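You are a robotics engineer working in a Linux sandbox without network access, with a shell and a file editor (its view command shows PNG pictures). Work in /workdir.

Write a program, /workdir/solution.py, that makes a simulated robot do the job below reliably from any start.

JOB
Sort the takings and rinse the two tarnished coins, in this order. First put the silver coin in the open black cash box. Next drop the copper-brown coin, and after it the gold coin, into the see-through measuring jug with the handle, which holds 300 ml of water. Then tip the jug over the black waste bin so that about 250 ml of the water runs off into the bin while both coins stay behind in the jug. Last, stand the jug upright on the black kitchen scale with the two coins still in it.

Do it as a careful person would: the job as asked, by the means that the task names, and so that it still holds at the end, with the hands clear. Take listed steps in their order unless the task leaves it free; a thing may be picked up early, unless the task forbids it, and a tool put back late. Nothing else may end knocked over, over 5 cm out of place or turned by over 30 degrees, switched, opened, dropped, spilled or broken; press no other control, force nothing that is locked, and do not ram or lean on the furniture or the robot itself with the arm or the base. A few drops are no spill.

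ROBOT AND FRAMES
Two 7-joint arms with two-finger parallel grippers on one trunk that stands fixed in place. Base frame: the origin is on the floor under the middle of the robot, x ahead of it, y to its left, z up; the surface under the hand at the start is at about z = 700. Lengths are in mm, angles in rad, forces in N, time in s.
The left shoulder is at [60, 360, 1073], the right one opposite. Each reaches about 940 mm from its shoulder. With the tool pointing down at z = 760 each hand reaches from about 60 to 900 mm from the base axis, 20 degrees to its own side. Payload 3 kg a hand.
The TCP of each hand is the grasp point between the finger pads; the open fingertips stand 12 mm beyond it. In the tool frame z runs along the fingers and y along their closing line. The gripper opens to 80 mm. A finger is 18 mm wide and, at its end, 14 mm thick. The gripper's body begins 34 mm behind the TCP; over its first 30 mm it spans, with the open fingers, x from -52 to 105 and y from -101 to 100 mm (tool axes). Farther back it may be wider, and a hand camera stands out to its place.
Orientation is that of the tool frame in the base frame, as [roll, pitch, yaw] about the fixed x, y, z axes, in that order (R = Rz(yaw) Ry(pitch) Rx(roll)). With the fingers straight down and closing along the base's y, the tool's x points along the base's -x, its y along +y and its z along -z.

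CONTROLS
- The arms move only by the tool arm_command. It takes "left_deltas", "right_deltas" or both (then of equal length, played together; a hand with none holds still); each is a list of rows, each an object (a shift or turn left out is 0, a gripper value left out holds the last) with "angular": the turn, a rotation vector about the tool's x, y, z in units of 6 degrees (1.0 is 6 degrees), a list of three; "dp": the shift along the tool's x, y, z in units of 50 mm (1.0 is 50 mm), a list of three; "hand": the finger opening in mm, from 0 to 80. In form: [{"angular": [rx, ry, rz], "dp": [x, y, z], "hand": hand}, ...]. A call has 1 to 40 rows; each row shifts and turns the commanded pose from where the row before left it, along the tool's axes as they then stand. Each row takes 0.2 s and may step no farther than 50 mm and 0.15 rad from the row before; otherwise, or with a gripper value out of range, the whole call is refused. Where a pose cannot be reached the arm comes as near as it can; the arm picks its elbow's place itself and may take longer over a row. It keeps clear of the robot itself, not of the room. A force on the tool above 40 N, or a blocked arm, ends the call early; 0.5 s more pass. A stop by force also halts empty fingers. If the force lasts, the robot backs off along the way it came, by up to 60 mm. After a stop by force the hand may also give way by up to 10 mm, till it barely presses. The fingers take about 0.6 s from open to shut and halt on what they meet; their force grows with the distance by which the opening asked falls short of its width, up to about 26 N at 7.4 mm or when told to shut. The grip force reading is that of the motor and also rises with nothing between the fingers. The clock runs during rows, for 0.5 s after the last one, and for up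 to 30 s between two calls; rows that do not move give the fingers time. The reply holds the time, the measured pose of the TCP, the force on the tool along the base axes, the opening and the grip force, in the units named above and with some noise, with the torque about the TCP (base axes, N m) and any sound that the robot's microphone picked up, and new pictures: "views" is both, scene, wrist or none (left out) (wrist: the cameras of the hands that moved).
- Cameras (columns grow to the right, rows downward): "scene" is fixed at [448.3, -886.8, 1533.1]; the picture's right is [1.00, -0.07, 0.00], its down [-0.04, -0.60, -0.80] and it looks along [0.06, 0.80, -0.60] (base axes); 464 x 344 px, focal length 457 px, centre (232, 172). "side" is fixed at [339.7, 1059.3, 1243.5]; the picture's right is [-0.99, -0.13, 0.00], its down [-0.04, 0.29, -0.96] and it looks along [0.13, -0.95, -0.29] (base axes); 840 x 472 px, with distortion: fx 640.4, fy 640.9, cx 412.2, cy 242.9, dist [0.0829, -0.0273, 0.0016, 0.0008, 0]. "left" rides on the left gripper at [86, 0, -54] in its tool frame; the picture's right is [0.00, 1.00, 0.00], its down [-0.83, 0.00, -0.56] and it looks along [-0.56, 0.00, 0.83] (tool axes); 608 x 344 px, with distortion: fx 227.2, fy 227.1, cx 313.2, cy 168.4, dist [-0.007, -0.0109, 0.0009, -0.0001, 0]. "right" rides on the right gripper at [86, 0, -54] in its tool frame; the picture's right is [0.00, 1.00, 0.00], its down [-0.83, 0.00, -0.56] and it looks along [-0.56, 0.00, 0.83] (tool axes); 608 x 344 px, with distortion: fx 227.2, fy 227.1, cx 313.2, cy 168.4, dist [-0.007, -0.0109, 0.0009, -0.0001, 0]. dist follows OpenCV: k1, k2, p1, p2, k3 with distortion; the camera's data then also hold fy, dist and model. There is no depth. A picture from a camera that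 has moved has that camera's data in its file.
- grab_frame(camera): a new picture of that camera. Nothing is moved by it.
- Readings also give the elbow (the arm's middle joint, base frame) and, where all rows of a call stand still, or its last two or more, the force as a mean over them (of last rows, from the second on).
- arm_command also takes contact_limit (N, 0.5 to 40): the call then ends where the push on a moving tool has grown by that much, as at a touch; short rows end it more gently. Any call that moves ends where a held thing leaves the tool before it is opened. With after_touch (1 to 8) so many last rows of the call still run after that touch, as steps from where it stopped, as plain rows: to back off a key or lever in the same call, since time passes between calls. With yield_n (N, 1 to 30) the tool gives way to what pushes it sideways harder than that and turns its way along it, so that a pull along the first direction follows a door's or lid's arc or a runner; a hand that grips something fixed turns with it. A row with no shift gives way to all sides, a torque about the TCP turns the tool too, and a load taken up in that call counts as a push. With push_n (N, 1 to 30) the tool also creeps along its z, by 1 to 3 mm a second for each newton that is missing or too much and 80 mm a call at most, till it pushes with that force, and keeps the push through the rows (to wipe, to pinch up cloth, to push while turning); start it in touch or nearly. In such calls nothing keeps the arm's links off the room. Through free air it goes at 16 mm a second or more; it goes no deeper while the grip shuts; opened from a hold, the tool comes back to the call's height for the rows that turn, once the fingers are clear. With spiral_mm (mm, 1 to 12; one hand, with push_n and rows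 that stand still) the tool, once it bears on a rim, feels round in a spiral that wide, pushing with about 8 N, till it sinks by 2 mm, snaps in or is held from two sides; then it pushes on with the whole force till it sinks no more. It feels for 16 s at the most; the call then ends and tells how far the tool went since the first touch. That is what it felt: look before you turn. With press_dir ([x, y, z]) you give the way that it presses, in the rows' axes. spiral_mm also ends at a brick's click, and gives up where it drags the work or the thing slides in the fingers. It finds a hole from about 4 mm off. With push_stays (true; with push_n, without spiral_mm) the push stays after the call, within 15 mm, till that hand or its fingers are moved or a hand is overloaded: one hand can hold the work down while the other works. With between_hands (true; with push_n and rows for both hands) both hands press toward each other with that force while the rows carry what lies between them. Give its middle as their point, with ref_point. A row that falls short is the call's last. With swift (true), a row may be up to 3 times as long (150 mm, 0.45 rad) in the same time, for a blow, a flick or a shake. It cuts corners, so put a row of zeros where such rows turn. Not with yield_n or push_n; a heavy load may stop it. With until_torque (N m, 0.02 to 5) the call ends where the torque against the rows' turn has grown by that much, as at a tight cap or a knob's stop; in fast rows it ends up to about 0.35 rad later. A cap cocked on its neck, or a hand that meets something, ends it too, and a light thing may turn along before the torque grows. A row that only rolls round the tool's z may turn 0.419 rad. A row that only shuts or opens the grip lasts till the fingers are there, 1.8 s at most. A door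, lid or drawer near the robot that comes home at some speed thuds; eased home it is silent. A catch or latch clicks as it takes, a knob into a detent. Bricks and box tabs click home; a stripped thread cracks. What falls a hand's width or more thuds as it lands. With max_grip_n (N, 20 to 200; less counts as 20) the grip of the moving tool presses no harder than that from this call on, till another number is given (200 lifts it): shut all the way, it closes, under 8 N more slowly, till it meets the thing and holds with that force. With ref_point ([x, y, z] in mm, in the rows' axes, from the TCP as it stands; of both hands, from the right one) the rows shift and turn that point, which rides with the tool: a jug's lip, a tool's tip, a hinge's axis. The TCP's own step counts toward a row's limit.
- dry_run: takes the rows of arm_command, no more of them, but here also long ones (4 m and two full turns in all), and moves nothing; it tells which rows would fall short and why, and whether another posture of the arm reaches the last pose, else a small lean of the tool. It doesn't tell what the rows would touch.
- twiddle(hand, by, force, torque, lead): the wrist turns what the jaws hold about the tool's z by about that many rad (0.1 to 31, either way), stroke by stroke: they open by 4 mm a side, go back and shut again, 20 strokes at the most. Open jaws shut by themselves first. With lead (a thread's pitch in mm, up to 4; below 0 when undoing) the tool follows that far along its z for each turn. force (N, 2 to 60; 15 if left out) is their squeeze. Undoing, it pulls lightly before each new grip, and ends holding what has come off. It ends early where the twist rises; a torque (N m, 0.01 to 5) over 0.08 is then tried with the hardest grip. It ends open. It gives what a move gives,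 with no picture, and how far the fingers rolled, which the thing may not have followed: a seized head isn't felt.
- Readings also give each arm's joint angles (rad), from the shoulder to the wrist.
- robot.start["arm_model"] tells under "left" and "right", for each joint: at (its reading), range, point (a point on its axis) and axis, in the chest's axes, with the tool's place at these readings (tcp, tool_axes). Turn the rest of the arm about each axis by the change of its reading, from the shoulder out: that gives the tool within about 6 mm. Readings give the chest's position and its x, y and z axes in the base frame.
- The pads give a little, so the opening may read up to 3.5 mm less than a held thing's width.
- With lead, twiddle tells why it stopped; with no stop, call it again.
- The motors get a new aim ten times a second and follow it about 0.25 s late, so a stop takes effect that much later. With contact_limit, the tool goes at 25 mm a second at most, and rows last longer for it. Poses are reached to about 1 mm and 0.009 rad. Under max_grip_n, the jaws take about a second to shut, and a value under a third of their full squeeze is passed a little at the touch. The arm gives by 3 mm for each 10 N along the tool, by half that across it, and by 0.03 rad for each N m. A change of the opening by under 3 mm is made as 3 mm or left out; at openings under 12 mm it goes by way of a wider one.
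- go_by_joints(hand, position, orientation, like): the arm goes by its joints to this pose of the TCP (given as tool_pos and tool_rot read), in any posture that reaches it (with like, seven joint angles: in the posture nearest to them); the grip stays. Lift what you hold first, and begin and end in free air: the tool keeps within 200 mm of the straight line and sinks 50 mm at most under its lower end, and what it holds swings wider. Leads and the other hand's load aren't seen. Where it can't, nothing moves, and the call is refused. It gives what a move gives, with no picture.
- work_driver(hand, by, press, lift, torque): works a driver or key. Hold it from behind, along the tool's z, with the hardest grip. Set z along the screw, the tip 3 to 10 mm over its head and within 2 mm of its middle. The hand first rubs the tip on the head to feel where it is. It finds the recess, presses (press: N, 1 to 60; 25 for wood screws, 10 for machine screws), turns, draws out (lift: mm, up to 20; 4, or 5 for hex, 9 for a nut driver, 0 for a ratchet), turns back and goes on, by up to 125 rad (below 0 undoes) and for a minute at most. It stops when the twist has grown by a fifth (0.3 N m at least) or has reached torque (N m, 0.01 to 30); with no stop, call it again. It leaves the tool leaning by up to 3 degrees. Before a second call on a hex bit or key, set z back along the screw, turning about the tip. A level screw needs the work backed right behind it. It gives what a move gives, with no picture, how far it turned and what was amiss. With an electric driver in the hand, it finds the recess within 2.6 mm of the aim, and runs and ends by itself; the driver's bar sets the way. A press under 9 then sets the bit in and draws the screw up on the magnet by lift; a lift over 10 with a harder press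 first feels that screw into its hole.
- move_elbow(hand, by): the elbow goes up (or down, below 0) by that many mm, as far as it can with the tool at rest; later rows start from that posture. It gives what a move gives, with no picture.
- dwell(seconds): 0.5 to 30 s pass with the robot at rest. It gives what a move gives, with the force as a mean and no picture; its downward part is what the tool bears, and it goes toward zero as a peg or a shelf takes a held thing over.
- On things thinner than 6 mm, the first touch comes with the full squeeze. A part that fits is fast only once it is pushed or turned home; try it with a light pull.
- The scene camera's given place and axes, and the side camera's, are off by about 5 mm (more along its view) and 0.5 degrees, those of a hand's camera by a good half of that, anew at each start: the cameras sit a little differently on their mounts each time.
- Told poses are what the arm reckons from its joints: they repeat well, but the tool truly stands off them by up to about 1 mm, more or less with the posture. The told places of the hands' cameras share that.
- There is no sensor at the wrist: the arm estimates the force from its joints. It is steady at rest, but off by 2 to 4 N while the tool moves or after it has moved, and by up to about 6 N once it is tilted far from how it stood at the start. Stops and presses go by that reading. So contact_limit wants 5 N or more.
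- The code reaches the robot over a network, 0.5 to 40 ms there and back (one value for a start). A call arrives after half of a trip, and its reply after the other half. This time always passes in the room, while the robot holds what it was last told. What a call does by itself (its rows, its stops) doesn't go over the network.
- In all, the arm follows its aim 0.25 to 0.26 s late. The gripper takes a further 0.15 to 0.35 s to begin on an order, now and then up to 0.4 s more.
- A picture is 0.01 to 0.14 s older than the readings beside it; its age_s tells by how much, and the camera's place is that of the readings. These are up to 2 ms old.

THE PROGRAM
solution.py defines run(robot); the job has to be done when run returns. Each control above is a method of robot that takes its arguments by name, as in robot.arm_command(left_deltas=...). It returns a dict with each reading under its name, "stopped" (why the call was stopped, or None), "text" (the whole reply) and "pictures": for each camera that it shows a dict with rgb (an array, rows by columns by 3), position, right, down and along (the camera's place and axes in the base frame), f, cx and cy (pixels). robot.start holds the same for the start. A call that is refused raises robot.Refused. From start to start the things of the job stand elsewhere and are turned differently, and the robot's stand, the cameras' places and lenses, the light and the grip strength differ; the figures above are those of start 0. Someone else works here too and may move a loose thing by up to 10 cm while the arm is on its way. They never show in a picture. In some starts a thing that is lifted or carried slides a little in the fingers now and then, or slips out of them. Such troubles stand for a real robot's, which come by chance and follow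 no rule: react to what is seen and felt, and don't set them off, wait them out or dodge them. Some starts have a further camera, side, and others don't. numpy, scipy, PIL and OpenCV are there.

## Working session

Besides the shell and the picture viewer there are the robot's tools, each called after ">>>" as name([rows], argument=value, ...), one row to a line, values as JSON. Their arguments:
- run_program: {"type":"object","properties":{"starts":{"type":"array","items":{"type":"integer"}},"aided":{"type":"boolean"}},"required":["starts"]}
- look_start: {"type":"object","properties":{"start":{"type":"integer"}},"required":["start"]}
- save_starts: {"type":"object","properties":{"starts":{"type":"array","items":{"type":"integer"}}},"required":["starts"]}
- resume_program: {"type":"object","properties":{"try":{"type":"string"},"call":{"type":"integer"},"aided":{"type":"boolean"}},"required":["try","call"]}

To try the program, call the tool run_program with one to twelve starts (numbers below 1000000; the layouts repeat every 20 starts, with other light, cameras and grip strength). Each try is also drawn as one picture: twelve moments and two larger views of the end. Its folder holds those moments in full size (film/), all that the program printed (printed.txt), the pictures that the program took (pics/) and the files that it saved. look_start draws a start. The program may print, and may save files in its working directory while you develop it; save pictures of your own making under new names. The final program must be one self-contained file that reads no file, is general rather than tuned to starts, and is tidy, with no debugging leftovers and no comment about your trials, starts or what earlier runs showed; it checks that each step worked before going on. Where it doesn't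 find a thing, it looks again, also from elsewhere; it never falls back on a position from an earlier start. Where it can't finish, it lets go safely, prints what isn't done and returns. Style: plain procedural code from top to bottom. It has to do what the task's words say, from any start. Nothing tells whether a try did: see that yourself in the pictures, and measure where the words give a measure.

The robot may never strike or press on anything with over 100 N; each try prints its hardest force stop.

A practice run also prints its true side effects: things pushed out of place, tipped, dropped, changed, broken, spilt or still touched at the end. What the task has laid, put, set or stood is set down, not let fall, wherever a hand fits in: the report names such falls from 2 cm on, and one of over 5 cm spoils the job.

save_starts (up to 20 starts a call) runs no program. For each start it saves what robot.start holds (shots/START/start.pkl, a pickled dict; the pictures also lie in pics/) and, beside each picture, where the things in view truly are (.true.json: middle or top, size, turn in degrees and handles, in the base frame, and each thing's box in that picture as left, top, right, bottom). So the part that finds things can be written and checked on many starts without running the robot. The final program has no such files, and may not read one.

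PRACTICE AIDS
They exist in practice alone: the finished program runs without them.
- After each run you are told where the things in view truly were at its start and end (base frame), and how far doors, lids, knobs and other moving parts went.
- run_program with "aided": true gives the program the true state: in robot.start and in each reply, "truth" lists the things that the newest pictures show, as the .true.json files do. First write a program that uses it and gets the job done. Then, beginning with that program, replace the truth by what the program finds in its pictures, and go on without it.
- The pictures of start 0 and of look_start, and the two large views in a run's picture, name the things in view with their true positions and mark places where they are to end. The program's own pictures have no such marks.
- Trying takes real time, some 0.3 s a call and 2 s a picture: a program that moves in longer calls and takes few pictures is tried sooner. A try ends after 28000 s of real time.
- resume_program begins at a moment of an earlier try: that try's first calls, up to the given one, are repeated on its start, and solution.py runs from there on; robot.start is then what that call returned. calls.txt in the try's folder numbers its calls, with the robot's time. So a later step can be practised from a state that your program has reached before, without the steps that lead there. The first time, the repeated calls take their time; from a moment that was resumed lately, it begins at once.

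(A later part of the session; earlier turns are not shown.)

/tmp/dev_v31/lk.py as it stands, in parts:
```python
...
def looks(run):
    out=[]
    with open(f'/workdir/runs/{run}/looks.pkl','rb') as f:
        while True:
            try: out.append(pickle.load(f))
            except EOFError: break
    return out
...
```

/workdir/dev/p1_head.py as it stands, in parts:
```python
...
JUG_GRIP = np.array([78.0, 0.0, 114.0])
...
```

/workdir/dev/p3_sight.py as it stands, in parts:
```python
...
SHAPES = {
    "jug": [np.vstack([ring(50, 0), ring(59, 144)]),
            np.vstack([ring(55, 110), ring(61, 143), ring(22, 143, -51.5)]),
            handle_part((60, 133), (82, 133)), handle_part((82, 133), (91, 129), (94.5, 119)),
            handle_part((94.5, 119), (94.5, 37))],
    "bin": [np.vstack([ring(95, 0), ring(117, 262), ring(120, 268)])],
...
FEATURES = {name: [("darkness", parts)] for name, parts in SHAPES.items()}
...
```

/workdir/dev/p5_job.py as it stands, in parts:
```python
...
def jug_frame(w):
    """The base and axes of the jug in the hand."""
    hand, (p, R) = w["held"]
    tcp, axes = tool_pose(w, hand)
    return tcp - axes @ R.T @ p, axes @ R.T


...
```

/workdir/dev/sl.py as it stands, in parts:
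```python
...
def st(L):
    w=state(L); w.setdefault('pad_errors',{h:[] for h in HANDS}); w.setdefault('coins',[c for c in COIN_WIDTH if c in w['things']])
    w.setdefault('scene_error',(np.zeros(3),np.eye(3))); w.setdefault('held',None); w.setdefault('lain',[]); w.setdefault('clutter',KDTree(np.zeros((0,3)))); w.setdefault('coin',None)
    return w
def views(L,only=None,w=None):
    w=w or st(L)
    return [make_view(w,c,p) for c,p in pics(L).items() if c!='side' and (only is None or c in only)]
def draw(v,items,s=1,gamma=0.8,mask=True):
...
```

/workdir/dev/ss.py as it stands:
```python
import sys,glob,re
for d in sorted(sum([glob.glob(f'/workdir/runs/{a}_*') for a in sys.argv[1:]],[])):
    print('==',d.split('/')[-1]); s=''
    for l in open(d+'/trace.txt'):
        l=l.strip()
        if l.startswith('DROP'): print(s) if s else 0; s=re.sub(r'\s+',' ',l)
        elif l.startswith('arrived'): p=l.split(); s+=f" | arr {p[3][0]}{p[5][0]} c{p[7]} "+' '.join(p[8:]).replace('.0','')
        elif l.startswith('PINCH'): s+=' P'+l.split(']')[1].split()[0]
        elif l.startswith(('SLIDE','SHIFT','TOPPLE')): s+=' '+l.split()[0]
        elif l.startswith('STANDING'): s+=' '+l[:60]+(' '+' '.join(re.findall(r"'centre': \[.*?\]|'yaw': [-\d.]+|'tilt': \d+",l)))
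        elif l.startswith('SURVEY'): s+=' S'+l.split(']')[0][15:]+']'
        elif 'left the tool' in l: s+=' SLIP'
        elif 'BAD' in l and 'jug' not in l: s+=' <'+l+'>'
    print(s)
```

```bash
cd /workdir/dev; python3 ss.py 039; cat tr.py; cat hook_log.py; cat hook_sight.py
```

```text
== 039_start200
 S[] P-0.26
DROP silver flat [ 436. -163. 700.] gap 50 from 25 | arr FF c3 [442, -162, 701] silver e0.8 y0 P-0.32
DROP silver edge [ 549. -259. 700.] gap 101 from 65 S['silver'] S['silver'] S['silver'] STANDING silver [ 555.5        -251.12755102    1.04719755]  'centre': [555.0, -248.0, 711.0] 'yaw': -30.0 'tilt': 90 TOPPLE S[] P0.0
DROP silver flat [ 487. -162. 700.] gap 52 from 140 | arr FF c3 [488, -162, 701] silver e1.6 y0 P-0.96 | arr TT c1 [777, -288, 705] P0.0
DROP copper flat [ 416. -270. 700.] gap 30 from 25 | arr FF c3 [417, -269, 701] copper e2.2 y0 P0.0
DROP copper edge [ 485. -240. 700.] gap 99 from 65 S['copper'] S['copper'] S['copper'] STANDING copper [ 497.25862069 -243.82835821    2.96705973]  'centre': [497.0, -243.0, 713.0] 'yaw': 75.0 'tilt': 90 TOPPLE S[] P0.0
DROP copper flat [ 410. -173. 700.] gap 24 from 25 | arr FF c3 [412, -173, 701] copper e2 y0 P0.0 | arr TT c1 [522, -66, 705] P0.0
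DROP gold flat [456. 81. 700.] gap 61 from 25 | arr FF c4 [455, 80, 701] gold e3 y0 P-0.36
DROP gold edge [435. 98. 700.] gap 49 from 65 S['gold'] S['gold'] S['gold'] STANDING gold [442.09774436  89.85652174   2.61799388] {'nam 'centre': [442.0, 91.0, 712.0] 'yaw': 45.0 'tilt': 90 TOPPLE S[] P-0.07
DROP gold flat [416. 102. 700.] gap 30 from 25 | arr FF c3 [417, 103, 701] gold e3 y0 P0.0 | arr TT c1 [523, -29, 705]
== 039_start202
 S[] P-0.76
DROP silver flat [473. -80. 700.] gap 87 from 50 | arr FF c4 [473, -84, 701] silver e1.2 y0 P-0.12
DROP silver edge [ 440. -131. 700.] gap 64 from 80 S['silver'] S['silver'] S['silver'] STANDING silver [ 451.28920807 -126.17383603    0.52359878]  'centre': [450.0, -125.0, 711.0] 'yaw': -60.0 'tilt': 90 TOPPLE S[] P0.0
DROP silver flat [ 558. -202. 700.] gap 45 from 50 | arr FF c3 [559, -201, 705] silver e0.3 y0 P-10.29 SLIDE P-0.52 | arr TT c1 [634, -288, 705] P-0.16 SLIP S['copper'] S['copper'] S['copper'] STANDING copper None {'name': 'coin', 'centre': [79.0, 441.0 'centre': [79.0, 441.0, 1.0] 'yaw': 39.0 'tilt': 0 S['copper'] S['copper'] S['copper'] STANDING copper None {'name': 'coin', 'centre': [79.0, 441.0 'centre': [79.0, 441.0, 1.0] 'yaw': 39.0 'tilt': 0 S['copper'] S['copper'] S['copper'] STANDING copper None {'name': 'coin', 'centre': [79.0, 441.0 'centre': [79.0, 441.0, 1.0] 'yaw': 39.0 'tilt': 0 S['copper'] S['copper'] S['copper'] STANDING copper None {'name': 'coin', 'centre': [79.0, 441.0 'centre': [79.0, 441.0, 1.0] 'yaw': 39.0 'tilt': 0 S['copper'] S['copper'] S['copper'] STANDING copper None {'name': 'coin', 'centre': [79.0, 441.0 'centre': [79.0, 441.0, 1.0] 'yaw': 39.0 'tilt': 0 S['copper'] S['copper'] S['copper'] STANDING copper None {'name': 'coin', 'centre': [79.0, 441.0 'centre': [79.0, 441.0, 1.0] 'yaw': 39.0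 'tilt': 0 S['copper'] S['copper'] S['copper'] STANDING copper None {'name': 'coin', 'centre': [79.0, 441.0 'centre': [79.0, 441.0, 1.0] 'yaw': 39.0 'tilt': 0
== 039_start204
 S[] P-0.97
DROP silver flat [481. 154. 700.] gap 16 from 140 | arr FF c3 [480, 154, 701] silver e0.7 y0 P-11.0 SLIDE P0.0
DROP silver edge [483. -85. 700.] gap 49 from 65 S['silver'] S['silver'] S['silver'] STANDING silver [494.6        -88.47169811   2.96705973] {'n 'centre': [494.0, -88.0, 711.0] 'yaw': 75.0 'tilt': 90 TOPPLE S[] P-10.64 SLIDE P-0.04
DROP silver flat [514. 57. 700.] gap 19 from 140 | arr FF c3 [513, 57, 701] silver e0.5 y0 P-11.75 SHIFT P0.0 SLIP | arr FF c3 [536, -31, 701] silver e0.9 y0 P-0.87 SLIP | arr FF c3 [434, 29, 702] silver e0.9 y0 P0.0 | arr TT c1 [597, -255, 705] P0.0 SLIP | arr FF c3 [334, 40, 746] copper e110.2 y0 BAD P0.0 <check copper 0.7 copper e109.6 y0 BAD> <check copper 0.0 copper e109.6 y0 BAD>
DROP copper edge [457. 4. 700.] gap 129 from 65 S['copper'] S['copper'] S['copper'] STANDING copper [459.85606061  -7.09848485   1.91986218] {'n 'centre': [460.0, -7.0, 713.0] 'yaw': -165.0 'tilt': 90 TOPPLE S[] P0.0
DROP copper flat [626. 70. 700.] gap 33 from 140 | arr FF c3 [627, 72, 701] copper e0.9 y0 P-11.13 SHIFT P0.0 | arr TT c1 [673, 196, 705] P-0.28
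DROP gold flat [573. 286. 700.] gap 21 from 110 | arr FF c3 [573, 286, 701] gold e1.6 y0 P-1.3 SLIDE P-0.04 SLIP S['gold'] S['gold'] S['gold'] STANDING gold None {'name': 'coin', 'centre': [-209.0, 2069. 'centre': [-209.0, 2069.0, 1.0] 'yaw': -122.0 'tilt': 0 S['gold'] S['gold'] S['gold'] STANDING gold None {'name': 'coin', 'centre': [-209.0, 2069. 'centre': [-209.0, 2069.0, 1.0] 'yaw': -122.0 'tilt': 0 S['gold'] S['gold'] S['gold'] STANDING gold None {'name': 'coin', 'centre': [-209.0, 2069. 'centre': [-209.0, 2069.0, 1.0] 'yaw': -122.0 'tilt': 0 S['gold'] S['gold'] S['gold'] STANDING gold None {'name': 'coin', 'centre': [-209.0, 2069. 'centre': [-209.0, 2069.0, 1.0] 'yaw': -122.0 'tilt': 0 S['gold'] S['gold'] S['gold'] STANDING gold None {'name': 'coin', 'centre': [-209.0, 2069. 'centre': [-209.0, 2069.0, 1.0] 'yaw': -122.0 'tilt': 0 S['gold'] S['gold'] S['gold'] STANDING gold None {'name': 'coin', 'centre': [-209.0, 2069. 'centre': [-209.0, 2069.0, 1.0] 'yaw': -122.0 'tilt': 0 S['gold'] S['gold'] S['gold'] STANDING gold None {'name': 'coin', 'centre': [-209.0, 2069. 'centre': [-209.0, 2069.0, 1.0] 'yaw': -122.0 'tilt': 0
== 039_start205
 S['box'] S[] P0.0
DROP silver flat [ 427. -160. 700.] gap 54 from 25 | arr FF c6 [427, -159, 701] silver e4.2 y0 P-0.16 | arr TT c1 [475, -279, 705] P-0.01
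DROP copper flat [395. 26. 700.] gap 27 from 25 | arr FF c3 [394, 25, 701] copper e1.3 y0 P0.0 P-0.2 P-0.41
DROP copper edge [423. 17. 700.] gap 53 from 65 S['copper'] S['copper'] S['copper'] STANDING copper [431.81355932  24.47368421   0.6981317 ] {'n 'centre': [430.0, 25.0, 713.0] 'yaw': 136.0 'tilt': 90 TOPPLE S[] P-10.77 SLIDE P-0.16
DROP copper flat [355. -16. 700.] gap 31 from 25 | arr FF c3 [356, -18, 701] copper e4.1 y0 P0.0 | arr TT c1 [522, 25, 705] P0.0
DROP gold flat [603. 173. 700.] gap 77 from 25 | arr FF c3 [604, 172, 701] gold e1.1 y0 P0.0
DROP gold edge [577. 183. 700.] gap 51 from 65 S['gold'] S['gold'] S['gold'] STANDING gold [579.22727273 169.74390244   1.91986218] {'nam 'centre': [577.0, 171.0, 712.0] 'yaw': 0.0 'tilt': 90 TOPPLE S[] P0.0
DROP gold flat [610. 47. 700.] gap 35 from 140 | arr FF c7 [608, 47, 701] gold e1.2 y0 P-11.1 SHIFT P0.0 | arr TT c1 [486, 10, 706]
== 039_start206
 S[] P-0.44
DROP silver flat [ 701. -301. 700.] gap 17 from 80 | arr FF c7 [700, -304, 705] silver e0.4 y0 P-10.32 P-0.01
DROP copper flat [ 475. -136. 700.] gap 28 from 140 | arr FF c3 [473, -136, 701] copper e1.3 y0 P-11.23 SLIDE P-0.16
DROP copper edge [ 480. -195. 700.] gap 46 from 65 S['copper'] S['copper'] S['copper'] STANDING copper [ 4.91231092e+02 -1.94899894e+02  1.74532925 'centre': [491.0, -195.0, 713.0] 'yaw': 90.0 'tilt': 90 TOPPLE S[] P-1.47 SLIDE P-0.01
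DROP copper flat [543. -43. 700.] gap 22 from 140 | arr FF c3 [538, -35, 701] copper e0.6 y0 P-11.25 SLIDE P-10.8 SLIDE P0.0 | arr TT c4 [561, -113, 705] P0.0
DROP gold flat [490. 92. 700.] gap 60 from 25 | arr FF c3 [490, 92, 701] gold e0.9 y0 P0.0 P-0.21 P-0.4
DROP gold edge [487. 82. 700.] gap 57 from 65 S['gold'] S['gold'] S['gold'] STANDING gold [4.98132341e+02 8.57982759e+01 3.49065850e-01] 'centre': [497.0, 85.0, 712.0] 'yaw': -75.0 'tilt': 90 TOPPLE S[] P0.0
DROP gold flat [474. -32. 700.] gap 43 from 25 | arr FF c3 [475, -32, 701] gold e0.9 y0 P-0.16 | arr TT c1 [571, -115, 707]
== 039_start207
 S[] P-0.17
DROP silver flat [404. -33. 700.] gap 61 from 140 | arr FF c3 [405, -33, 701] silver e0.5 y0 P-0.83
DROP silver edge [413. -32. 700.] gap 54 from 50 S['silver'] S['silver'] S['silver'] STANDING silver [420.25       -40.78448276   2.44346095] {'n 'centre': [421.0, -42.0, 711.0] 'yaw': 44.0 'tilt': 90 TOPPLE S[] P-1.23 SLIDE S[] P-1.07
DROP silver flat [ 458. -235. 700.] gap 21 from 50 | arr FF c11 [458, -226, 701] silver e2.9 y0 P-0.95 | arr TT c1 [575, -328, 705] P0.0
DROP copper flat [ 525. -137. 700.] gap 40 from 25 | arr FF c3 [525, -138, 701] copper e0.7 y0 P-0.35 S[] P-0.31
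DROP copper edge [361. -96. 700.] gap 96 from 65 S['copper'] S['copper'] S['copper'] STANDING copper [ 365.42924721 -103.32014115    2.0943951 ]  'centre': [367.0, -104.0, 713.0] 'yaw': -150.0 'tilt': 90 TOPPLE S[] P0.0
DROP copper flat [434. 17. 700.] gap 28 from 140 | arr FF c3 [432, 18, 828] copper e0.8 y0 P-11.01 SLIDE P0.0 | arr TT c1 [511, -7, 705] P0.0
DROP gold flat [448. 20. 700.] gap 23 from 140 | arr FF c3 [449, 19, 701] gold e0.7 y0 P-11.61 SHIFT P0.0
DROP gold edge [564. 141. 700.] gap 60 from 65 S['gold'] S['gold'] S['gold'] STANDING gold [561.00207219 130.15937073   1.3962634 ] {'nam 'centre': [562.0, 129.0, 712.0] 'yaw': 165.0 'tilt': 90 TOPPLE S[] P-10.65 SLIDE P0.0
DROP gold flat [609. 224. 700.] gap 48 from 80 | arr FF c3 [609, 224, 701] gold e0.3 y0 P0.0 | arr TT c1 [622, 52, 705]
import sys,re,glob
run,pat,n=sys.argv[1],sys.argv[2],int(sys.argv[3]); k=int(sys.argv[4]) if len(sys.argv)>4 else 0
L=open(f'/workdir/runs/{run}/trace.txt').read().split('\n'); i=[j for j,l in enumerate(L) if re.search(pat,l)][k]; c=0
for l in L[i:]:
    if re.match(r'\d+ ',l):
        if not re.search('stopped|set_opening<pick|slide_coin<slide|topple',l) or 'travel' in l and 'stopped' not in l: continue
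        l=re.sub(r' q \[.*?\]','',l); l=re.sub(r'stopped in row (\d+) \(\w+ hand\): ','STOP\\1 ',l)[:190]
    elif re.search(r'check \w+ [\d.]+ \w+ e[\d.]+ y-?\d+$',l): continue
    print(l[:190]); c+=1
    if c>=n: break


# ======================= DEV LOGGING
import pickle
DEV = {'truth': {}, 'raw': {}, 'log': [], 'txt': open('trace.txt', 'w'), 'n': 0}
def T(*a):
    print(*a, file=DEV['txt'], flush=True)
def note_truth(reply, w):
    tr = reply.get('truth')
    if not tr: return
    tr = tr['things'] if isinstance(tr, dict) else tr
    for t in tr:
        n = t['name']; yaw = np.radians(t.get('yaw', 0)); k = None
        if n == 'coin':
            k = {21: 'silver', 26: 'copper', 23: 'gold'}[int(round(max(t['size'][:2])))]; v = np.array([*t['centre'][:2], 0.])
        elif n == 'measuring jug':
            k = 'jug'; v = np.array([t['centre'][0] - 14.2 * np.cos(yaw), t['centre'][1] - 14.2 * np.sin(yaw), yaw])
        elif n == 'waste bin': k = 'bin'; v = np.array([*t['centre'][:2], 0.])
        elif n == 'cash box': k = 'box'; v = np.array([*t['centre'][:2], yaw])
        elif n == 'kitchen scale pan': k = 'scale'; v = np.array([*t['top'][:2], yaw])
        if k:
            old = DEV['truth'].get(k)
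            if old is not None and np.linalg.norm(old[:2] - v[:2]) > 2.5:
                T('   TRUTH', k, 'moved', np.round(old[:2]), '->', np.round(v[:2]), t.get('centre'), t.get('yaw'), t.get('tilt'))
            DEV['truth'][k] = v; DEV['raw'][k] = dict(t, when=w['now']['time_s'])
_call = call
def call(w, control, **arguments):
    reply = _call(w, control, **arguments)
    note_truth(reply, w); DEV['n'] += 1
    if control != 'grab_frame':
        import inspect
        who = '<'.join(f.function for f in inspect.stack(0)[1:5])
        h = arguments.get('hand') or next((k[:-7] for k in arguments if k.endswith('_deltas')), None)
        n = w['now']
        if h: T(DEV['n'], n['time_s'], who, h, len(arguments.get(h + '_deltas', [])), n[h + '_tool_pos'], n[h + '_tool_rot'], 'F', n[h + '_ft_force'], 'w', n[h + '_grip_width'], 'q', np.round(n[h + '_joint angles'], 2).tolist(), reply['stopped'] or '', [l for l in reply['text'].split('\n') if 'sound' in l.lower()] or '')
    return reply
def log_look(w, tag, hand, name, pictures, result=None):
    pics = {c: dict(p, rgb=cv2.imencode('.png', p['rgb'])[1]) for c, p in pictures.items()}
    now = {k: v for k, v in w['now'].items() if k not in ('pictures', 'text', 'truth')}
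    state = {k: v for k, v in w.items() if k not in ('robot', 'now')}
    with open('looks.pkl', 'ab') as f:
        pickle.dump(dict(tag=tag, hand=hand, name=name, pictures=pics, now=now, state=state, truth=DEV['truth'], raw=DEV['raw'], result=result), f)


# ======================= DEV SIGHT HOOKS
import inspect
def take_views(w, cameras):
    pics = {c: call(w, 'grab_frame', camera=c)['pictures'][c] for c in cameras}
    fr = inspect.stack(0)[1].frame
    log_look(w, fr.f_code.co_name, fr.f_locals.get('hand') or inspect.stack(0)[2].frame.f_locals.get('hand'), fr.f_locals.get('name'), pics)
    return [make_view(w, c, p) for c, p in pics.items()]
def err(w, n):
    t = DEV['truth'].get(n)
    if t is None or n not in w['things']: return n + '?'
    p = w['things'][n]; e = np.linalg.norm(p[:2] - t[:2]); y = 0 if n in COIN_WIDTH or n == 'bin' else np.degrees(wrap(p[2] - t[2]))
    return '%s e%.1f y%.0f%s' % (n, e, y, ' BAD' if e > 15 or abs(y) > 10 else '')
_find_all, _check_place, _check_grip, _coin_arrived = find_all, check_place, check_grip, coin_arrived
def find_all(w, views):
    r = _find_all(w, views); T('  SURVEY missing', r, [err(w, n) for n in w['things']], {n: np.round(p, 2).tolist() for n, p in w['things'].items()}); return r
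def check_place(w, name, *a):
    r = _check_place(w, name, *a); T('  check', name, round(r, 1), err(w, name)); return r
def check_grip(w):
    r = _check_grip(w); t = DEV['raw'].get('jug')
    if r:
        base, axes = jug_frame(w)
        T('  grip', np.round(w['held'][1][0] - JUG_GRIP, 1), 'centre', np.round(base + axes @ [14.2, 0, 72.5]), 'yaw %.0f tilt %.1f' % (np.degrees(bearing(axes[:, 0])), np.degrees(np.arccos(min(1, axes[2, 2])))), 'true', t and (t['centre'], t['yaw'], t['tilt']))
    else: T('  grip LOST')
    return r
def coin_arrived(w, hand, name, released):
    n0 = DEV['n']; r = _coin_arrived(w, hand, name, released); t = DEV['raw'].get(name)
    T('  arrived', name, 'released', released, '->', r, 'calls', DEV['n'] - n0, t and t['centre'], '' if r else err(w, name)); return r
_plan_pinch = plan_pinch
def plan_pinch(w, name, misses):
    r = _plan_pinch(w, name, misses); T('  PINCH', name, np.round(w['things'][name]), round(r[0], 2), r[1], np.round(r[2], 2)); return r
_find_standing_coin, _plan_topple = find_standing_coin, plan_topple
def find_standing_coin(w, views, name):
    r = _find_standing_coin(w, views, name); T('  STANDING', name, r, DEV['raw'].get(name)); return r
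def plan_topple(w, name):
    r = _plan_topple(w, name); T('  TOPPLE', round(r[0], 2), r[1], np.round(r[2][2][0]), np.round(r[2][3][0])); return r
```

View /workdir/runs/039_start206/film.png

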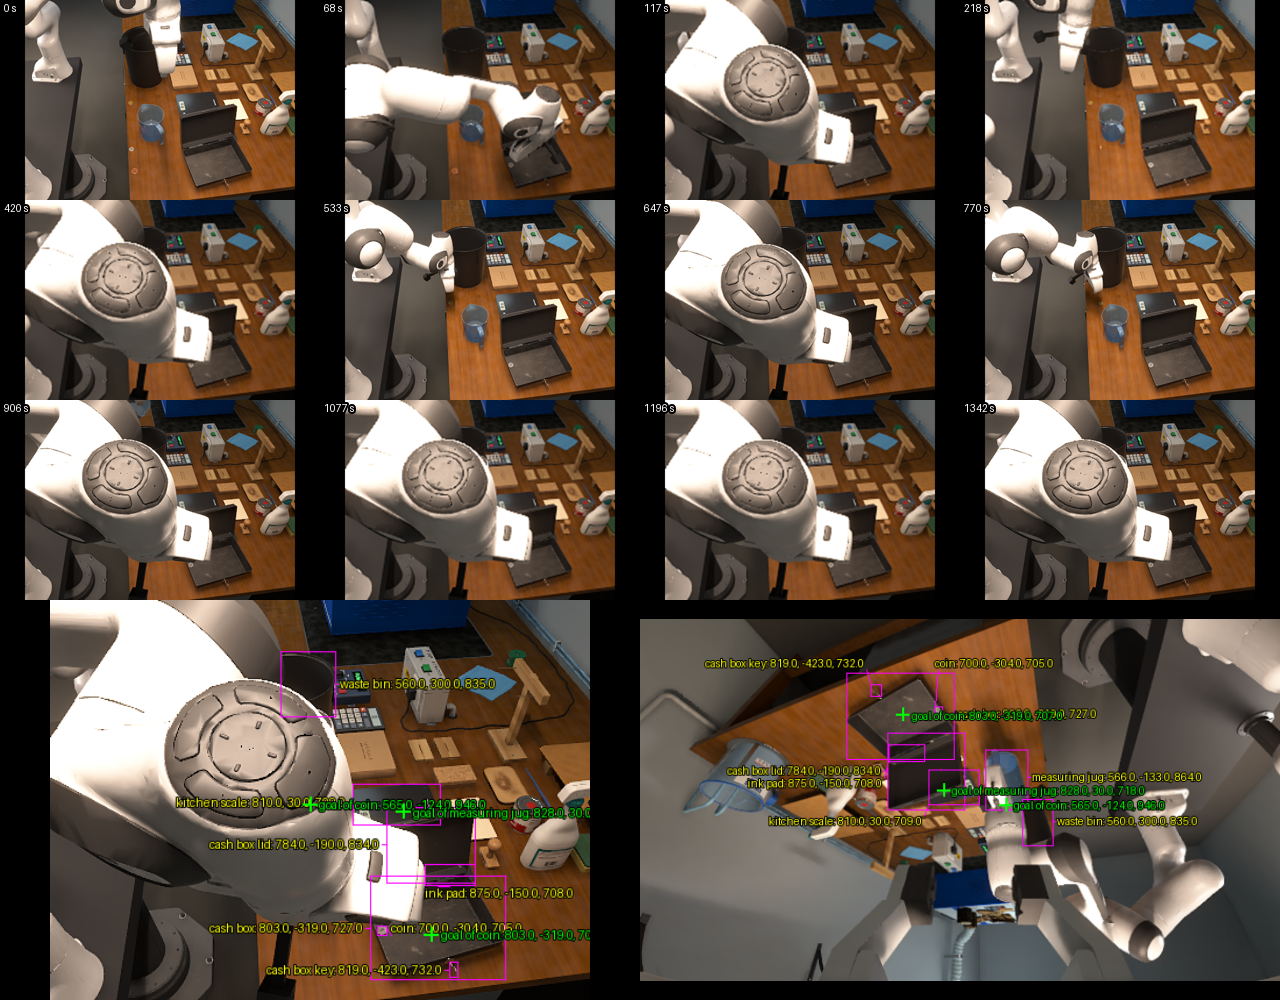

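```bash
cd /workdir/dev; grep -n "take_jug" ../runs/039_start206/trace.txt | head -3; awk '/take_jug/{f=1} f' ../runs/039_start206/trace.txt | cut -c1-260 | sed 's/ q \[.*\]//' | sed -n 1,110p
```

```text
384:435 875.4 set_opening<take_jug<get_jug<bring_over_bin left 1 [520.1, 559.1, 1281.0] [3.137, 0.349, 1.886] F [-0.2, 1.3, 0.0] w 75.8 q [-0.64, -0.13, 0.08, 1.7, 0.35, 1.66, -1.8]  
385:436 881.1 move<reach<travel<take_jug left 20 [581.2, -195.5, 943.9] [3.14, -0.001, -2.944] F [-0.6, 0.3, -0.1] w 75.8 q [0.41, 0.95, 0.69, 1.12, -0.58, 1.25, 1.25]  
386:437 882.6 move<reach<take_jug<get_jug left 1 [581.3, -195.4, 943.9] [3.14, -0.001, -2.944] F [-0.5, 0.3, 0.0] w 75.8 q [0.41, 0.95, 0.69, 1.12, -0.58, 1.25, 1.25]  
435 875.4 set_opening<take_jug<get_jug<bring_over_bin left 1 [520.1, 559.1, 1281.0] [3.137, 0.349, 1.886] F [-0.2, 1.3, 0.0] w 75.8  
436 881.1 move<reach<travel<take_jug left 20 [581.2, -195.5, 943.9] [3.14, -0.001, -2.944] F [-0.6, 0.3, -0.1] w 75.8  
437 882.6 move<reach<take_jug<get_jug left 1 [581.3, -195.4, 943.9] [3.14, -0.001, -2.944] F [-0.5, 0.3, 0.0] w 75.8  
  check jug 1.8 jug e1.8 y-0
439 884.6 move<reach<take_jug<get_jug left 4 [580.3, -196.3, 876.2] [-3.142, 0.007, -2.953] F [-1.0, 0.2, 1.2] w 75.8  
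  check jug 1.7 jug e2.8 y-1
441 886.0 move<reach<take_jug<get_jug left 1 [581.2, -195.8, 871.9] [-3.136, -0.005, -2.97] F [-0.3, 0.6, -0.5] w 75.8  
442 889.2 move<take_jug<get_jug<bring_over_bin left 13 [578.9, -196.9, 813.6] [3.138, -0.003, -2.971] F [-0.5, -0.3, 0.6] w 75.8  
443 891.0 set_opening<take_jug<get_jug<bring_over_bin left 1 [579.8, -196.2, 814.3] [-3.14, -0.004, -2.97] F [-1.4, 1.9, 0.4] w 48.5  
   TRUTH copper moved [ 561. -113.] -> [ 564. -116.] [564.0, -116.0, 713.0] 38.0 2
   TRUTH jug moved [ 565. -121.] -> [ 567. -123.] [570.0, -137.0, 781.0] -79.0 2
   TRUTH gold moved [ 571. -115.] -> [ 573. -118.] [573.0, -118.0, 716.0] -51.0 1
444 892.6 move<take_jug<get_jug<bring_over_bin left 5 [580.2, -196.6, 825.6] [3.14, 0.003, -2.981] F [-0.7, -0.3, -4.7] w 48.1  
445 894.1 move<take_jug<get_jug<bring_over_bin left 5 [579.5, -196.3, 859.1] [3.14, -0.002, -2.971] F [0.0, 0.0, -4.4] w 48.1  
  grip [-1.9  0.  -1.3] centre [ 569. -136.  817.] yaw -80 tilt 1.4 true ([569.0, -136.0, 815.0], -79.0, 2)
   TRUTH copper moved [ 562. -116.] -> [541. 373.] [541.0, 373.0, 1000.0] -135.0 1
   TRUTH jug moved [ 566. -122.] -> [535. 380.] [531.0, 394.0, 1068.0] 107.0 1
   TRUTH gold moved [ 571. -118.] -> [531. 374.] [531.0, 374.0, 1003.0] 136.0 1
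447 901.4 move<reach<carry_jug<bring_over_bin left 29 [514.3, 454.0, 1112.4] [3.131, -0.007, 0.269] F [-1.0, 0.2, -4.3] w 48.1  
  grip [-0.5 -0.  -1. ] centre [ 531.  394. 1071.] yaw 105 tilt 1.1 true ([530.0, 394.0, 1069.0], 107.0, 1)
  check bin 0.0 bin e1.7 y0
   TRUTH copper moved [540. 372.] -> [526. 433.] [526.0, 433.0, 1013.0] -138.0 45
   TRUTH jug moved [534. 380.] -> [531. 405.] [527.0, 419.0, 1095.0] 107.0 45
   TRUTH gold moved [531. 374.] -> [520. 429.] [520.0, 429.0, 1014.0] 148.0 45
451 905.3 move<reach<tip_jug<bring_over_bin left 15 [523.9, 433.5, 1169.3] [-2.386, 0.002, 0.262] F [-0.8, -1.7, -0.5] w 48.1  
452 906.2 move<reach<tip_jug<bring_over_bin left 1 [523.7, 432.3, 1169.8] [-2.367, 0.003, 0.262] F [-0.7, -1.8, -0.1] w 48.1  
  check bin 0.0 bin e1.7 y0
  grip [-0.9  0.  -0.7] centre [ 527.  419. 1096.] yaw 105 tilt 46.1 true ([526.0, 420.0, 1095.0], 107.0, 46)
   TRUTH copper moved [525. 435.] -> [521. 449.] [521.0, 449.0, 1014.0] -147.0 63
   TRUTH jug moved [530. 406.] -> [532. 398.] [528.0, 412.0, 1089.0] 108.0 63
   TRUTH gold moved [519. 431.] -> [515. 445.] [515.0, 445.0, 1015.0] 160.0 63
456 911.1 move<reach<tip_jug<pour_off left 20 [530.6, 404.0, 1164.0] [-2.082, -0.002, 0.258] F [-1.2, -1.3, 0.0] w 48.1  
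  grip [-1.3  0.  -0. ] centre [ 529.  411. 1089.] yaw 105 tilt 62.2 true ([528.0, 412.0, 1088.0], 108.0, 63)
   TRUTH copper moved [521. 449.] -> [518. 451.] [518.0, 451.0, 1014.0] -148.0 72
   TRUTH jug moved [532. 398.] -> [536. 390.] [531.0, 403.0, 1081.0] 109.0 72
   TRUTH gold moved [515. 445.] -> [520. 449.] [520.0, 449.0, 1013.0] 118.0 72
458 914.4 move<reach<tip_jug<pour_off left 13 [536.9, 383.3, 1153.7] [-1.913, 0.002, 0.262] F [-0.6, -1.8, 2.5] w 48.1  
459 915.1 move<reach<tip_jug<pour_off left 1 [536.7, 382.0, 1155.2] [-1.913, 0.002, 0.262] F [-1.1, -1.8, 2.4] w 48.1  
  grip [-1.9  0.   1.2] centre [ 531.  403. 1083.] yaw 105 tilt 72.0 true ([531.0, 402.0, 1082.0], 109.0, 72)
   TRUTH jug moved [536. 389.] -> [538. 383.] [533.0, 396.0, 1076.0] 111.0 78
461 917.4 move<reach<tip_jug<pour_off left 8 [541.0, 368.2, 1146.5] [-1.806, 0.002, 0.262] F [-1.1, -0.9, 3.7] w 48.1  
  grip [-0.3  0.  10.9] centre [ 531.  405. 1073.] yaw 104 tilt 77.9 true ([533.0, 395.0, 1076.0], 111.0, 78)
   TRUTH copper moved [519. 450.] -> [525. 432.] [525.0, 432.0, 1021.0] -133.0 51
   TRUTH jug moved [538. 383.] -> [533. 397.] [529.0, 411.0, 1101.0] 108.0 51
   TRUTH gold moved [520. 448.] -> [526. 429.] [526.0, 429.0, 1021.0] 115.0 51
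464 924.8 move<reach<tip_jug<pour_off left 11 [526.4, 418.6, 1177.0] [-2.292, -0.01, 0.263] F [0.5, -2.8, 0.8] w 47.7  
   TRUTH copper moved [525. 432.] -> [524. 429.] [524.0, 429.0, 1021.0] -133.0 50
465 925.6 move<reach<tip_jug<pour_off left 1 [527.6, 417.0, 1177.3] [-2.295, 0.002, 0.262] F [-0.4, -2.0, 1.6] w 47.7  
   TRUTH copper moved [524. 429.] -> [546. 348.] [546.0, 348.0, 1012.0] -120.0 1
   TRUTH jug moved [533. 395.] -> [537. 380.] [533.0, 394.0, 1080.0] 106.0 1
   TRUTH gold moved [525. 427.] -> [547. 346.] [547.0, 346.0, 1014.0] 111.0 1
466 928.5 move<reach<tip_jug<pour_off left 12 [517.4, 455.5, 1123.0] [3.117, 0.004, 0.26] F [0.5, -0.1, -1.9] w 47.7  
   TRUTH copper moved [546. 348.] -> [839.   1.] [839.0, 1.0, 793.0] -115.0 1
   TRUTH jug moved [537. 380.] -> [827.  33.] [822.0, 46.0, 861.0] 111.0 1
   TRUTH gold moved [547. 346.] -> [840.   0.] [840.0, 0.0, 795.0] 116.0 1
467 934.1 move<reach<carry_jug<weigh_jug left 18 [801.5, 105.8, 904.1] [3.119, 0.002, 0.351] F [-0.1, 0.6, -0.2] w 47.7  
  grip [-0.2  0.  19.5] centre [823.  46. 844.] yaw 110 tilt 0.4 true ([822.0, 46.0, 861.0], 111.0, 1)
  check scale 8.7 scale e7.5 y-2
   TRUTH copper moved [839.   1.] -> [847.   1.] [847.0, 1.0, 755.0] -115.0 1
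   TRUTH jug moved [827.  33.] -> [835.  33.] [830.0, 46.0, 823.0] 111.0 1
   TRUTH gold moved [840.   0.] -> [848.   0.] [848.0, 0.0, 757.0] 116.0 1
472 936.9 move<stand_jug<weigh_jug<run left 9 [809.9, 105.5, 866.4] [3.124, -0.002, 0.351] F [0.0, -0.5, -2.3] w 47.7  
   TRUTH copper moved [847.   1.] -> [845.  -1.] [845.0, -1.0, 727.0] -115.0 1
   TRUTH jug moved [835.  33.] -> [833.  30.] [828.0, 43.0, 795.0] 111.0 1
   TRUTH gold moved [848.   0.] -> [846.  -3.] [846.0, -3.0, 729.0] 116.0 1
473 943.4 move<touch_down<stand_jug<weigh_jug left 26 [807.7, 102.5, 839.0] [3.124, -0.004, 0.351] F [0.0, -0.9, -2.0] w 47.7  
   TRUTH jug moved [833.  30.] -> [834.  33.] [829.0, 46.0, 853.0] 111.0 1
   TRUTH gold moved [846.  -3.] -> [847.   0.] [847.0, 0.0, 787.0] 116.0 1
474 945.2 move<stand_jug<weigh_jug<run left 6 [808.7, 105.3, 896.9] [3.124, -0.004, 0.351] F [0.0, 0.8, -2.4] w 47.7  
  grip [-0.6  0.  23.5] centre [831.  45. 833.] yaw 110 tilt 1.1 true ([829.0, 46.0, 853.0], 111.0, 1)
   TRUTH copper moved [846.   1.] -> [848.   3.] [848.0, 3.0, 801.0] -106.0 2
   TRUTH gold moved [847.   0.] -> [849.   2.] [849.0, 2.0, 803.0] 125.0 2
476 947.0 move<reach<carry_jug<weigh_jug left 2 [797.0, 98.2, 915.1] [-3.136, 0.011, 0.515] F [-0.3, 0.2, -1.7] w 47.7  
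  grip [-0.2  0.  23.5] centre [828.  43. 850.] yaw 120 tilt 0.7 true ([825.0, 44.0, 870.0], 121.0, 2)
  check scale 5.7 scale e8.1 y0
   TRUTH copper moved [848.   3.] -> [849.   8.] [849.0, 8.0, 756.0] -105.0 2
   TRUTH jug moved [833.  32.] -> [832.  36.] [825.0, 48.0, 825.0] 121.0 2
   TRUTH gold moved [849.   2.] -> [850.   7.] [850.0, 7.0, 758.0] 126.0 2
481 949.9 move<stand_jug<weigh_jug<run left 10 [795.1, 102.5, 869.6] [3.138, -0.006, 0.523] F [-0.5, -0.2, -1.1] w 47.7  
482 955.5 move<touch_down<stand_jug<weigh_jug left 25 [795.0, 102.7, 843.8] [-3.14, -0.005, 0.524] F [-0.4, 0.0, -1.2] w 47.7  
483 957.2 move<stand_jug<weigh_jug<run left 6 [795.6, 102.2, 900.4] [-3.136, 0.007, 0.524] F [-0.9, -0.3, -2.5] w 47.7  
  grip [-0.2  0.  23.5] centre [827.  47. 835.] yaw 120 tilt 0.5 true ([825.0, 48.0, 855.0], 121.0, 2)
485 958.8 move<reach<carry_jug<weigh_jug left 1 [795.0, 103.3, 915.4] [3.14, 0.002, 0.524] F [0.5, 1.9, -1.9] w 47.7  
  grip [-0.2  0.  23.5] centre [827.  48. 851.] yaw 120 tilt 0.2 true ([825.0, 49.0, 871.0], 121.0, 2)
  check scale 0.3 scale e8.3 y-0
490 961.9 move<stand_jug<weigh_jug<run left 10 [795.7, 103.0, 870.4] [-3.142, -0.003, 0.522] F [0.0, 1.1, -2.8] w 47.7  
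491 967.6 move<touch_down<stand_jug<weigh_jug left 26 [795.4, 102.6, 843.0] [-3.142, -0.005, 0.522] F [0.2, 0.4, -0.9] w 47.7  
492 969.4 move<stand_jug<weigh_jug<run left 6 [795.6, 102.5, 900.7] [-3.142, 0.005, 0.529] F [-0.7, -0.3, -3.1] w 47.7  
  grip [-0.2  0.  23.5] centre [827.  47. 836.] yaw 120 tilt 0.3 true ([825.0, 48.0, 856.0], 122.0, 2)
494 970.9 move<reach<carry_jug<weigh_jug left 1 [795.5, 103.2, 915.5] [-3.136, 0.002, 0.523] F [0.2, 0.1, -2.0] w 47.7  
  grip [-0.2  0.  23.5] centre [827.  48. 850.] yaw 120 tilt 0.3 true ([825.0, 49.0, 870.0], 121.0, 2)
  check scale 0.4 scale e7.9 y0
499 973.9 move<stand_jug<weigh_jug<run left 10 [795.2, 102.3, 870.1] [3.14, -0.002, 0.524] F [-0.9, -0.1, -2.1] w 47.7  
500 979.7 move<touch_down<stand_jug<weigh_jug left 26 [795.0, 102.3, 843.1] [-3.14, 0.0, 0.524] F [0.1, 0.4, -1.8] w 47.7  
501 981.4 move<stand_jug<weigh_jug<run left 6 [795.8, 101.7, 900.3] [-3.14, 0.0, 0.524] F [-0.5, 0.5, -2.3] w 47.7  
  grip [ 0.3  0.  36.3] centre [826.  49. 820.] yaw 120 tilt 2.2 true ([825.0, 48.0, 855.0], 121.0, 2)
   TRUTH copper moved [849.   8.] -> [572. -87.] [572.0, -87.0, 785.0] 43.0 0
   TRUTH jug moved [832.  36.] -> [ 567. -121.] [567.0, -135.0, 852.0] -89.0 0
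   TRUTH gold moved [850.   7.] -> [572. -85.] [572.0, -85.0, 787.0] -85.0 0
503 988.0 move<reach<carry_jug<restand_jug left 25 [566.7, -197.6, 894.4] [3.103, 0.007, 3.129] F [0.7, 0.0, -1.6] w 47.7  
  grip [-1.4  0.  45.9] centre [ 568. -133.  809.] yaw -91 tilt 1.8 true ([567.0, -135.0, 852.0], -89.0, 0)
   TRUTH copper moved [572. -87.] -> [570. -89.] [570.0, -89.0, 762.0] 44.0 2
   TRUTH gold moved [572. -85.] -> [570. -87.] [570.0, -87.0, 764.0] -85.0 2
505 989.6 move<stand_jug<restand_jug<let_go_safely left 5 [566.5, -196.0, 875.4] [3.135, -0.003, 3.141] F [0.2, -0.4, -1.8] w 47.7  
506 995.4 move<touch_down<stand_jug<restand_jug left 26 [566.5, -195.7, 847.8] [3.135, -0.003, 3.141] F [-0.7, -0.2, -1.6] w 47.7  
507 997.3 move<stand_jug<restand_jug<let_go_safely left 6 [566.3, -195.5, 904.8] [3.131, -0.001, 3.133] F [-0.7, 0.6, -3.4] w 47.7  
  grip [-3.1  0.  48.7] centre [ 567. -133.  816.] yaw -90 tilt 1.3 true ([566.0, -135.0, 860.0], -89.0, 1)
509 998.7 move<reach<carry_jug<restand_jug left 1 [567.0, -194.3, 907.5] [-3.129, 0.006, 3.133] F [-0.5, -0.1, -1.8] w 47.7  
  grip [-3.6  0.  50.4] centre [ 568. -133.  816.] yaw -90 tilt 0.8 true ([567.0, -134.0, 862.0], -89.0, 3)
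511 1001.5 move<stand_jug<restand_jug<let_go_safely left 7 [566.2, -193.4, 879.1] [-3.121, -0.005, 3.133] F [-0.3, -0.1, -0.6] w 47.7  
```

```bash
cd /workdir/dev; cat lk.py; ls -la ../runs/039_start206; head -30 k2.py; grep -l check_grip *.py
```

```text
import pickle,cv2,numpy as np,glob,sys
def looks(run):
    out=[]
    with open(f'/workdir/runs/{run}/looks.pkl','rb') as f:
        while True:
            try: out.append(pickle.load(f))
            except EOFError: break
    return out
def pics(L):
    return {c:dict(p,rgb=cv2.imdecode(p['rgb'],1)) for c,p in L['pictures'].items()}
def state(L):
    import copy
    w=copy.deepcopy(L['state']); w['now']=dict(L['now']); w['robot']=None; return w
total 91824
drwxr-xr-x   4 agent agent     4096 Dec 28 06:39 .
drwxr-xr-x 122 agent agent     4096 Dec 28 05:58 ..
-rw-r--r--   1 agent agent    16318 Jan  1  1970 calls.txt
drwxr-xr-x   2 agent agent     4096 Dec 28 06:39 film
-rw-r--r--   1 agent agent  1523697 Jan  1  1970 film.png
-rw-r--r--   1 agent agent 92247882 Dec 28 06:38 looks.pkl
drwxr-xr-x   2 agent agent    20480 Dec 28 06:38 pics
-rw-r--r--   1 agent agent      995 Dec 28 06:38 printed.txt
-rw-r--r--   1 agent agent    82691 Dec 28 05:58 solution.py
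-rw-r--r--   1 agent agent    98515 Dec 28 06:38 trace.txt
"""All logged coin looks: does find_coins give the truth?  k2.py tag"""
from sl import *
import pickle
from multiprocessing import Pool
cv2.setNumThreads(1)
def job(run):
    Ls=looks(run); out=[]; acc=[]
    for i,L in enumerate(Ls):
        w=st(L)
        if L['tag']=='survey':
            if 'scene' in L['pictures']: acc=[]
            acc.append(L)
            if len(acc) in (5,9,13):
                nxt=next((M for M in Ls[i+1:] if 'box' in M['state']['things']),None)
                if nxt is None: continue
                w2=st(nxt); w2['things']={k:v for k,v in w2['things'].items() if k in SHAPES}|{k:v for k,v in w['things'].items() if k in COIN_WIDTH}; w2['coins']=w['coins']; w2['held']=None
                V=sum([views(M) for M in acc],[]); r=find_coins(w2,V,SEARCH_MIDDLE,SEARCH_HALF)
                for n in w['coins']:
                    t=L['truth'].get(n)
                    if t is not None and L['raw'][n]['centre'][2]<703: out.append((run,i,'survey',n,moved_by(r[n],t) if n in r else -1))
        elif L['name'] in COIN_WIDTH and L['name'] in w['things'] and L['name'] in L['truth']:
            n=L['name']; t=L['truth'][n]; raw=L['raw'][n]; V=views(L); old=w['things'][n]
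            fresh=abs(raw['when']-L['now']['time_s'])<0.5
            if L['tag']=='check_place':
                r=find_coins(w,V,old,125,lies_in_box(w,old)); kind='check'
            else:
                r=find_silver_in_box(w,V) if n=='silver' else {}
                r=r or find_coins(w,V,old,250); kind='arr'
            injug=moved_by(at_height(w['things']['jug'],0),t)<50 or raw['centre'][2]>730
            e=moved_by(r[n],t) if n in r else -1
g1.py
g2.py
h1.py
h2.py
h3.py
hook_sight.py
hook_truth.py
p3_sight.py
p5_job.py
```

```bash
cd /workdir/dev; cat sl.py; echo ------; cat h3.py; echo -----; cat g2.py | head -40; ls ../runs | tr '\n' ' '
```

```text
import sys,time,glob,os; sys.path.insert(0,'/workdir/dev')
from lk import *
from mont import mont
for f in ('p1_head.py','p2_motion.py','p3_sight.py','p4_plan.py','p5_job.py'): exec(compile(open('/workdir/dev/'+f).read(),f,'exec'))
RUNS=sorted(p.split('/')[-2] for p in glob.glob('/workdir/runs/*/looks.pkl'))
NEW=[r for r in RUNS if r>='011']
def st(L):
    w=state(L); w.setdefault('pad_errors',{h:[] for h in HANDS}); w.setdefault('coins',[c for c in COIN_WIDTH if c in w['things']])
    w.setdefault('scene_error',(np.zeros(3),np.eye(3))); w.setdefault('held',None); w.setdefault('lain',[]); w.setdefault('clutter',KDTree(np.zeros((0,3)))); w.setdefault('coin',None)
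    return w
def views(L,only=None,w=None):
    w=w or st(L)
    return [make_view(w,c,p) for c,p in pics(L).items() if c!='side' and (only is None or c in only)]
def draw(v,items,s=1,gamma=0.8,mask=True):
    im=np.clip((v['rgb'][:,:,::-1]/255)**gamma*255,0,255)
    if mask: im=im*(0.6+0.4*v['free'][...,None])
    im=cv2.resize(np.uint8(im),None,fx=s,fy=s,interpolation=cv2.INTER_CUBIC)
    for parts,frame,col in items:
        vv=dict(v,free=np.ones_like(v['free']))
        _,px,n=outline(vv,parts,frame,4)
        for p,q in zip(px,n):
            cv2.circle(im,np.int32(np.round((p+0.5)*s-0.5)),1 if s>1.5 else 0,col,-1)
    return im
def crop(v,im,X,half,s):
    c=np.int32(project(v,np.array(X,float))[0]*s); h=int(half*s)
    im=cv2.copyMakeBorder(im,h,h,h,h,cv2.BORDER_CONSTANT); c=np.clip(c,0,np.array(im.shape[1::-1])-2*h)
    return im[c[1]:c[1]+2*h,c[0]:c[0]+2*h]
np.set_printoptions(precision=2,suppress=True,linewidth=200)
------
from sl import *
Ls=[L for L in looks('019_start77') if L['tag']=='check_grip']
w=st(Ls[-1]); hand,grip=w['held']
val,(base,yaw)=plan_weighing(w,hand,grip)
goal=holding(grip,base+60*UP,about('z',yaw)); t=time.time()
path=route(w,hand,goal,hand_balls(50,grip),('jug',),914); print(time.time()-t,tool_pose(w,hand)[0])
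for p,R in path:
    q,e=inverse(w['arm'][hand],p[None],R[None]); print(p,e,clearance(w,hand,q,hand_balls(50,grip),('jug',)))
-----
from sl import *
NOM=[about('y',l)@tool_down(s*np.pi/2) for l in (0,0.09,0.17,0.24) for s in (1,-1)]
data=[]
for run in RUNS:
    Ls=looks(run); nom=None; pads={h:[] for h in HANDS}
    for L in Ls:
        if run<'011' and L['tag'] in('start','survey'):
            w=st(L); w['pad_errors']=pads; views(L,HANDS,w)
        if L['tag'] not in('grip','check_grip'): 
            if not L['state'].get('held'): nom=None
            continue
        w=st(L)
        if run<'011': w['pad_errors']=pads
        h=w['held'][0]
        if opening(w,h)<2: continue
        first=nom is None
        if first: nom=min(NOM,key=lambda R:np.abs(R-w['held'][1][1]).sum())
        t=L['raw']['jug']
        if abs(t['when']-w['now']['time_s'])>0.3: continue
        v=views(L,[h],w)[0]
        data.append((run,first,{k:w[k] for k in('now','held')},{k:v[k] for k in('camera','position','axes','focal','centre','rgb','free','blueness','lightness')},nom,t))
for d in data: d[3]['rgb']=np.uint8(d[3]['rgb'])
pickle.dump(data,open('/tmp/grips.pkl','wb')); print(len(data))
002_start0 003_start0 004_start0 005_start0 006_start1 006_start14 006_start16 006_start20 006_start6 006_start8 007_start0 008_start0 009_start1 009_start10 009_start13 009_start2 009_start3 009_start4 010_start22 010_start25 010_start26 010_start27 010_start29 010_start31 010_start32 010_start36 011_start40 011_start42 011_start44 011_start50 012_start50 013_start50 014_start50 015_start50 016_start44 017_start61 017_start63 017_start65 017_start67 017_start68 017_start69 017_start71 017_start72 018_start67 019_start73 019_start74 019_start75 019_start76 019_start77 019_start78 019_start79 019_start80 020_start77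 020_start78 020_start82 020_start84 020_start86 020_start90 021_start1 021_start2 021_start22 021_start3 021_start42 021_start44 022_start100 022_start101 022_start102 022_start103 022_start104 022_start105 022_start106 022_start107 022_start108 022_start109 023_start104 024_start104 025_start104 026_start50 027_start50 028_start104 029_start104 030_start104 031_start110 031_start111 031_start112 031_start113 031_start114 031_start115 031_start116 031_start117 031_start118 031_start119 032_start120 032_start121 032_start122 032_start123 032_start124 032_start125 032_start126 032_start127 032_start128 032_start129 032_start130 032_start131 033_start128 033_start131 034_start128 035_start131 036_start131 037_start128 038_start200 038_start201 038_start202 038_start203 039_start200 039_start202 039_start204 039_start205 039_start206 039_start207 
```

```bash
cd /workdir/dev; cat > m1.py <<'E'
from sl import *
Ls=[L for L in looks('039_start206') if L['tag']=='check_grip']
ims=[]
nom=None
for i,L in enumerate(Ls[:12]):
    w=st(L); h=w['held'][0]; v=views(L,[h],w)[0]
    if nom is None: nom=w['held'][1]
    fr=jug_frame(w); w2=dict(w,held=(h,nom)); f0=jug_frame(w2)
    print(i,w['held'][1][0]-JUG_GRIP, L['raw']['jug']['centre'], f0[0]+f0[1]@[14.2,0,72.5])
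    if i in (0,4,5,6,7,11):
        ims.append(draw(v,[(SHAPES['jug'],f0,(0,255,0)),(SHAPES['jug'],fr,(0,0,255)),(FEATURES['jug'][1][1],f0,(0,255,255))],1.3))
cv2.imwrite('/workdir/v/m1.png',np.vstack([np.hstack(ims[i:i+2]) for i in (0,2,4)]))
E
python3 m1.py
```

```text
0 [0. 0. 0.] [569.0, -136.0, 815.0] [ 568.58 -133.38  817.7 ]
1 [-1.89  0.   -1.32] [530.0, 394.0, 1069.0] [ 531.65  392.15 1071.58]
2 [-0.53 -0.   -1.02] [526.0, 420.0, 1095.0] [ 527.78  416.24 1095.52]
3 [-0.93  0.   -0.68] [528.0, 412.0, 1088.0] [ 529.48  408.86 1088.05]
4 [-1.34  0.   -0.03] [531.0, 402.0, 1082.0] [ 531.98  399.04 1081.17]
5 [-1.89  0.    1.25] [533.0, 395.0, 1076.0] [ 534.26  392.78 1074.79]
6 [-0.3  0.  10.9] [822.0, 46.0, 861.0] [823.68  45.   864.05]
7 [-0.2   0.   19.47] [829.0, 46.0, 853.0] [831.04  44.77 856.53]
8 [-0.6   0.   23.54] [825.0, 44.0, 870.0] [827.91  42.65 873.25]
9 [-0.15  0.   23.54] [825.0, 48.0, 855.0] [827.15  47.02 858.54]
10 [-0.15  0.   23.54] [825.0, 49.0, 871.0] [826.88  47.96 874.  ]
11 [-0.15  0.   23.54] [825.0, 48.0, 856.0] [827.63  47.3  859.23]
```

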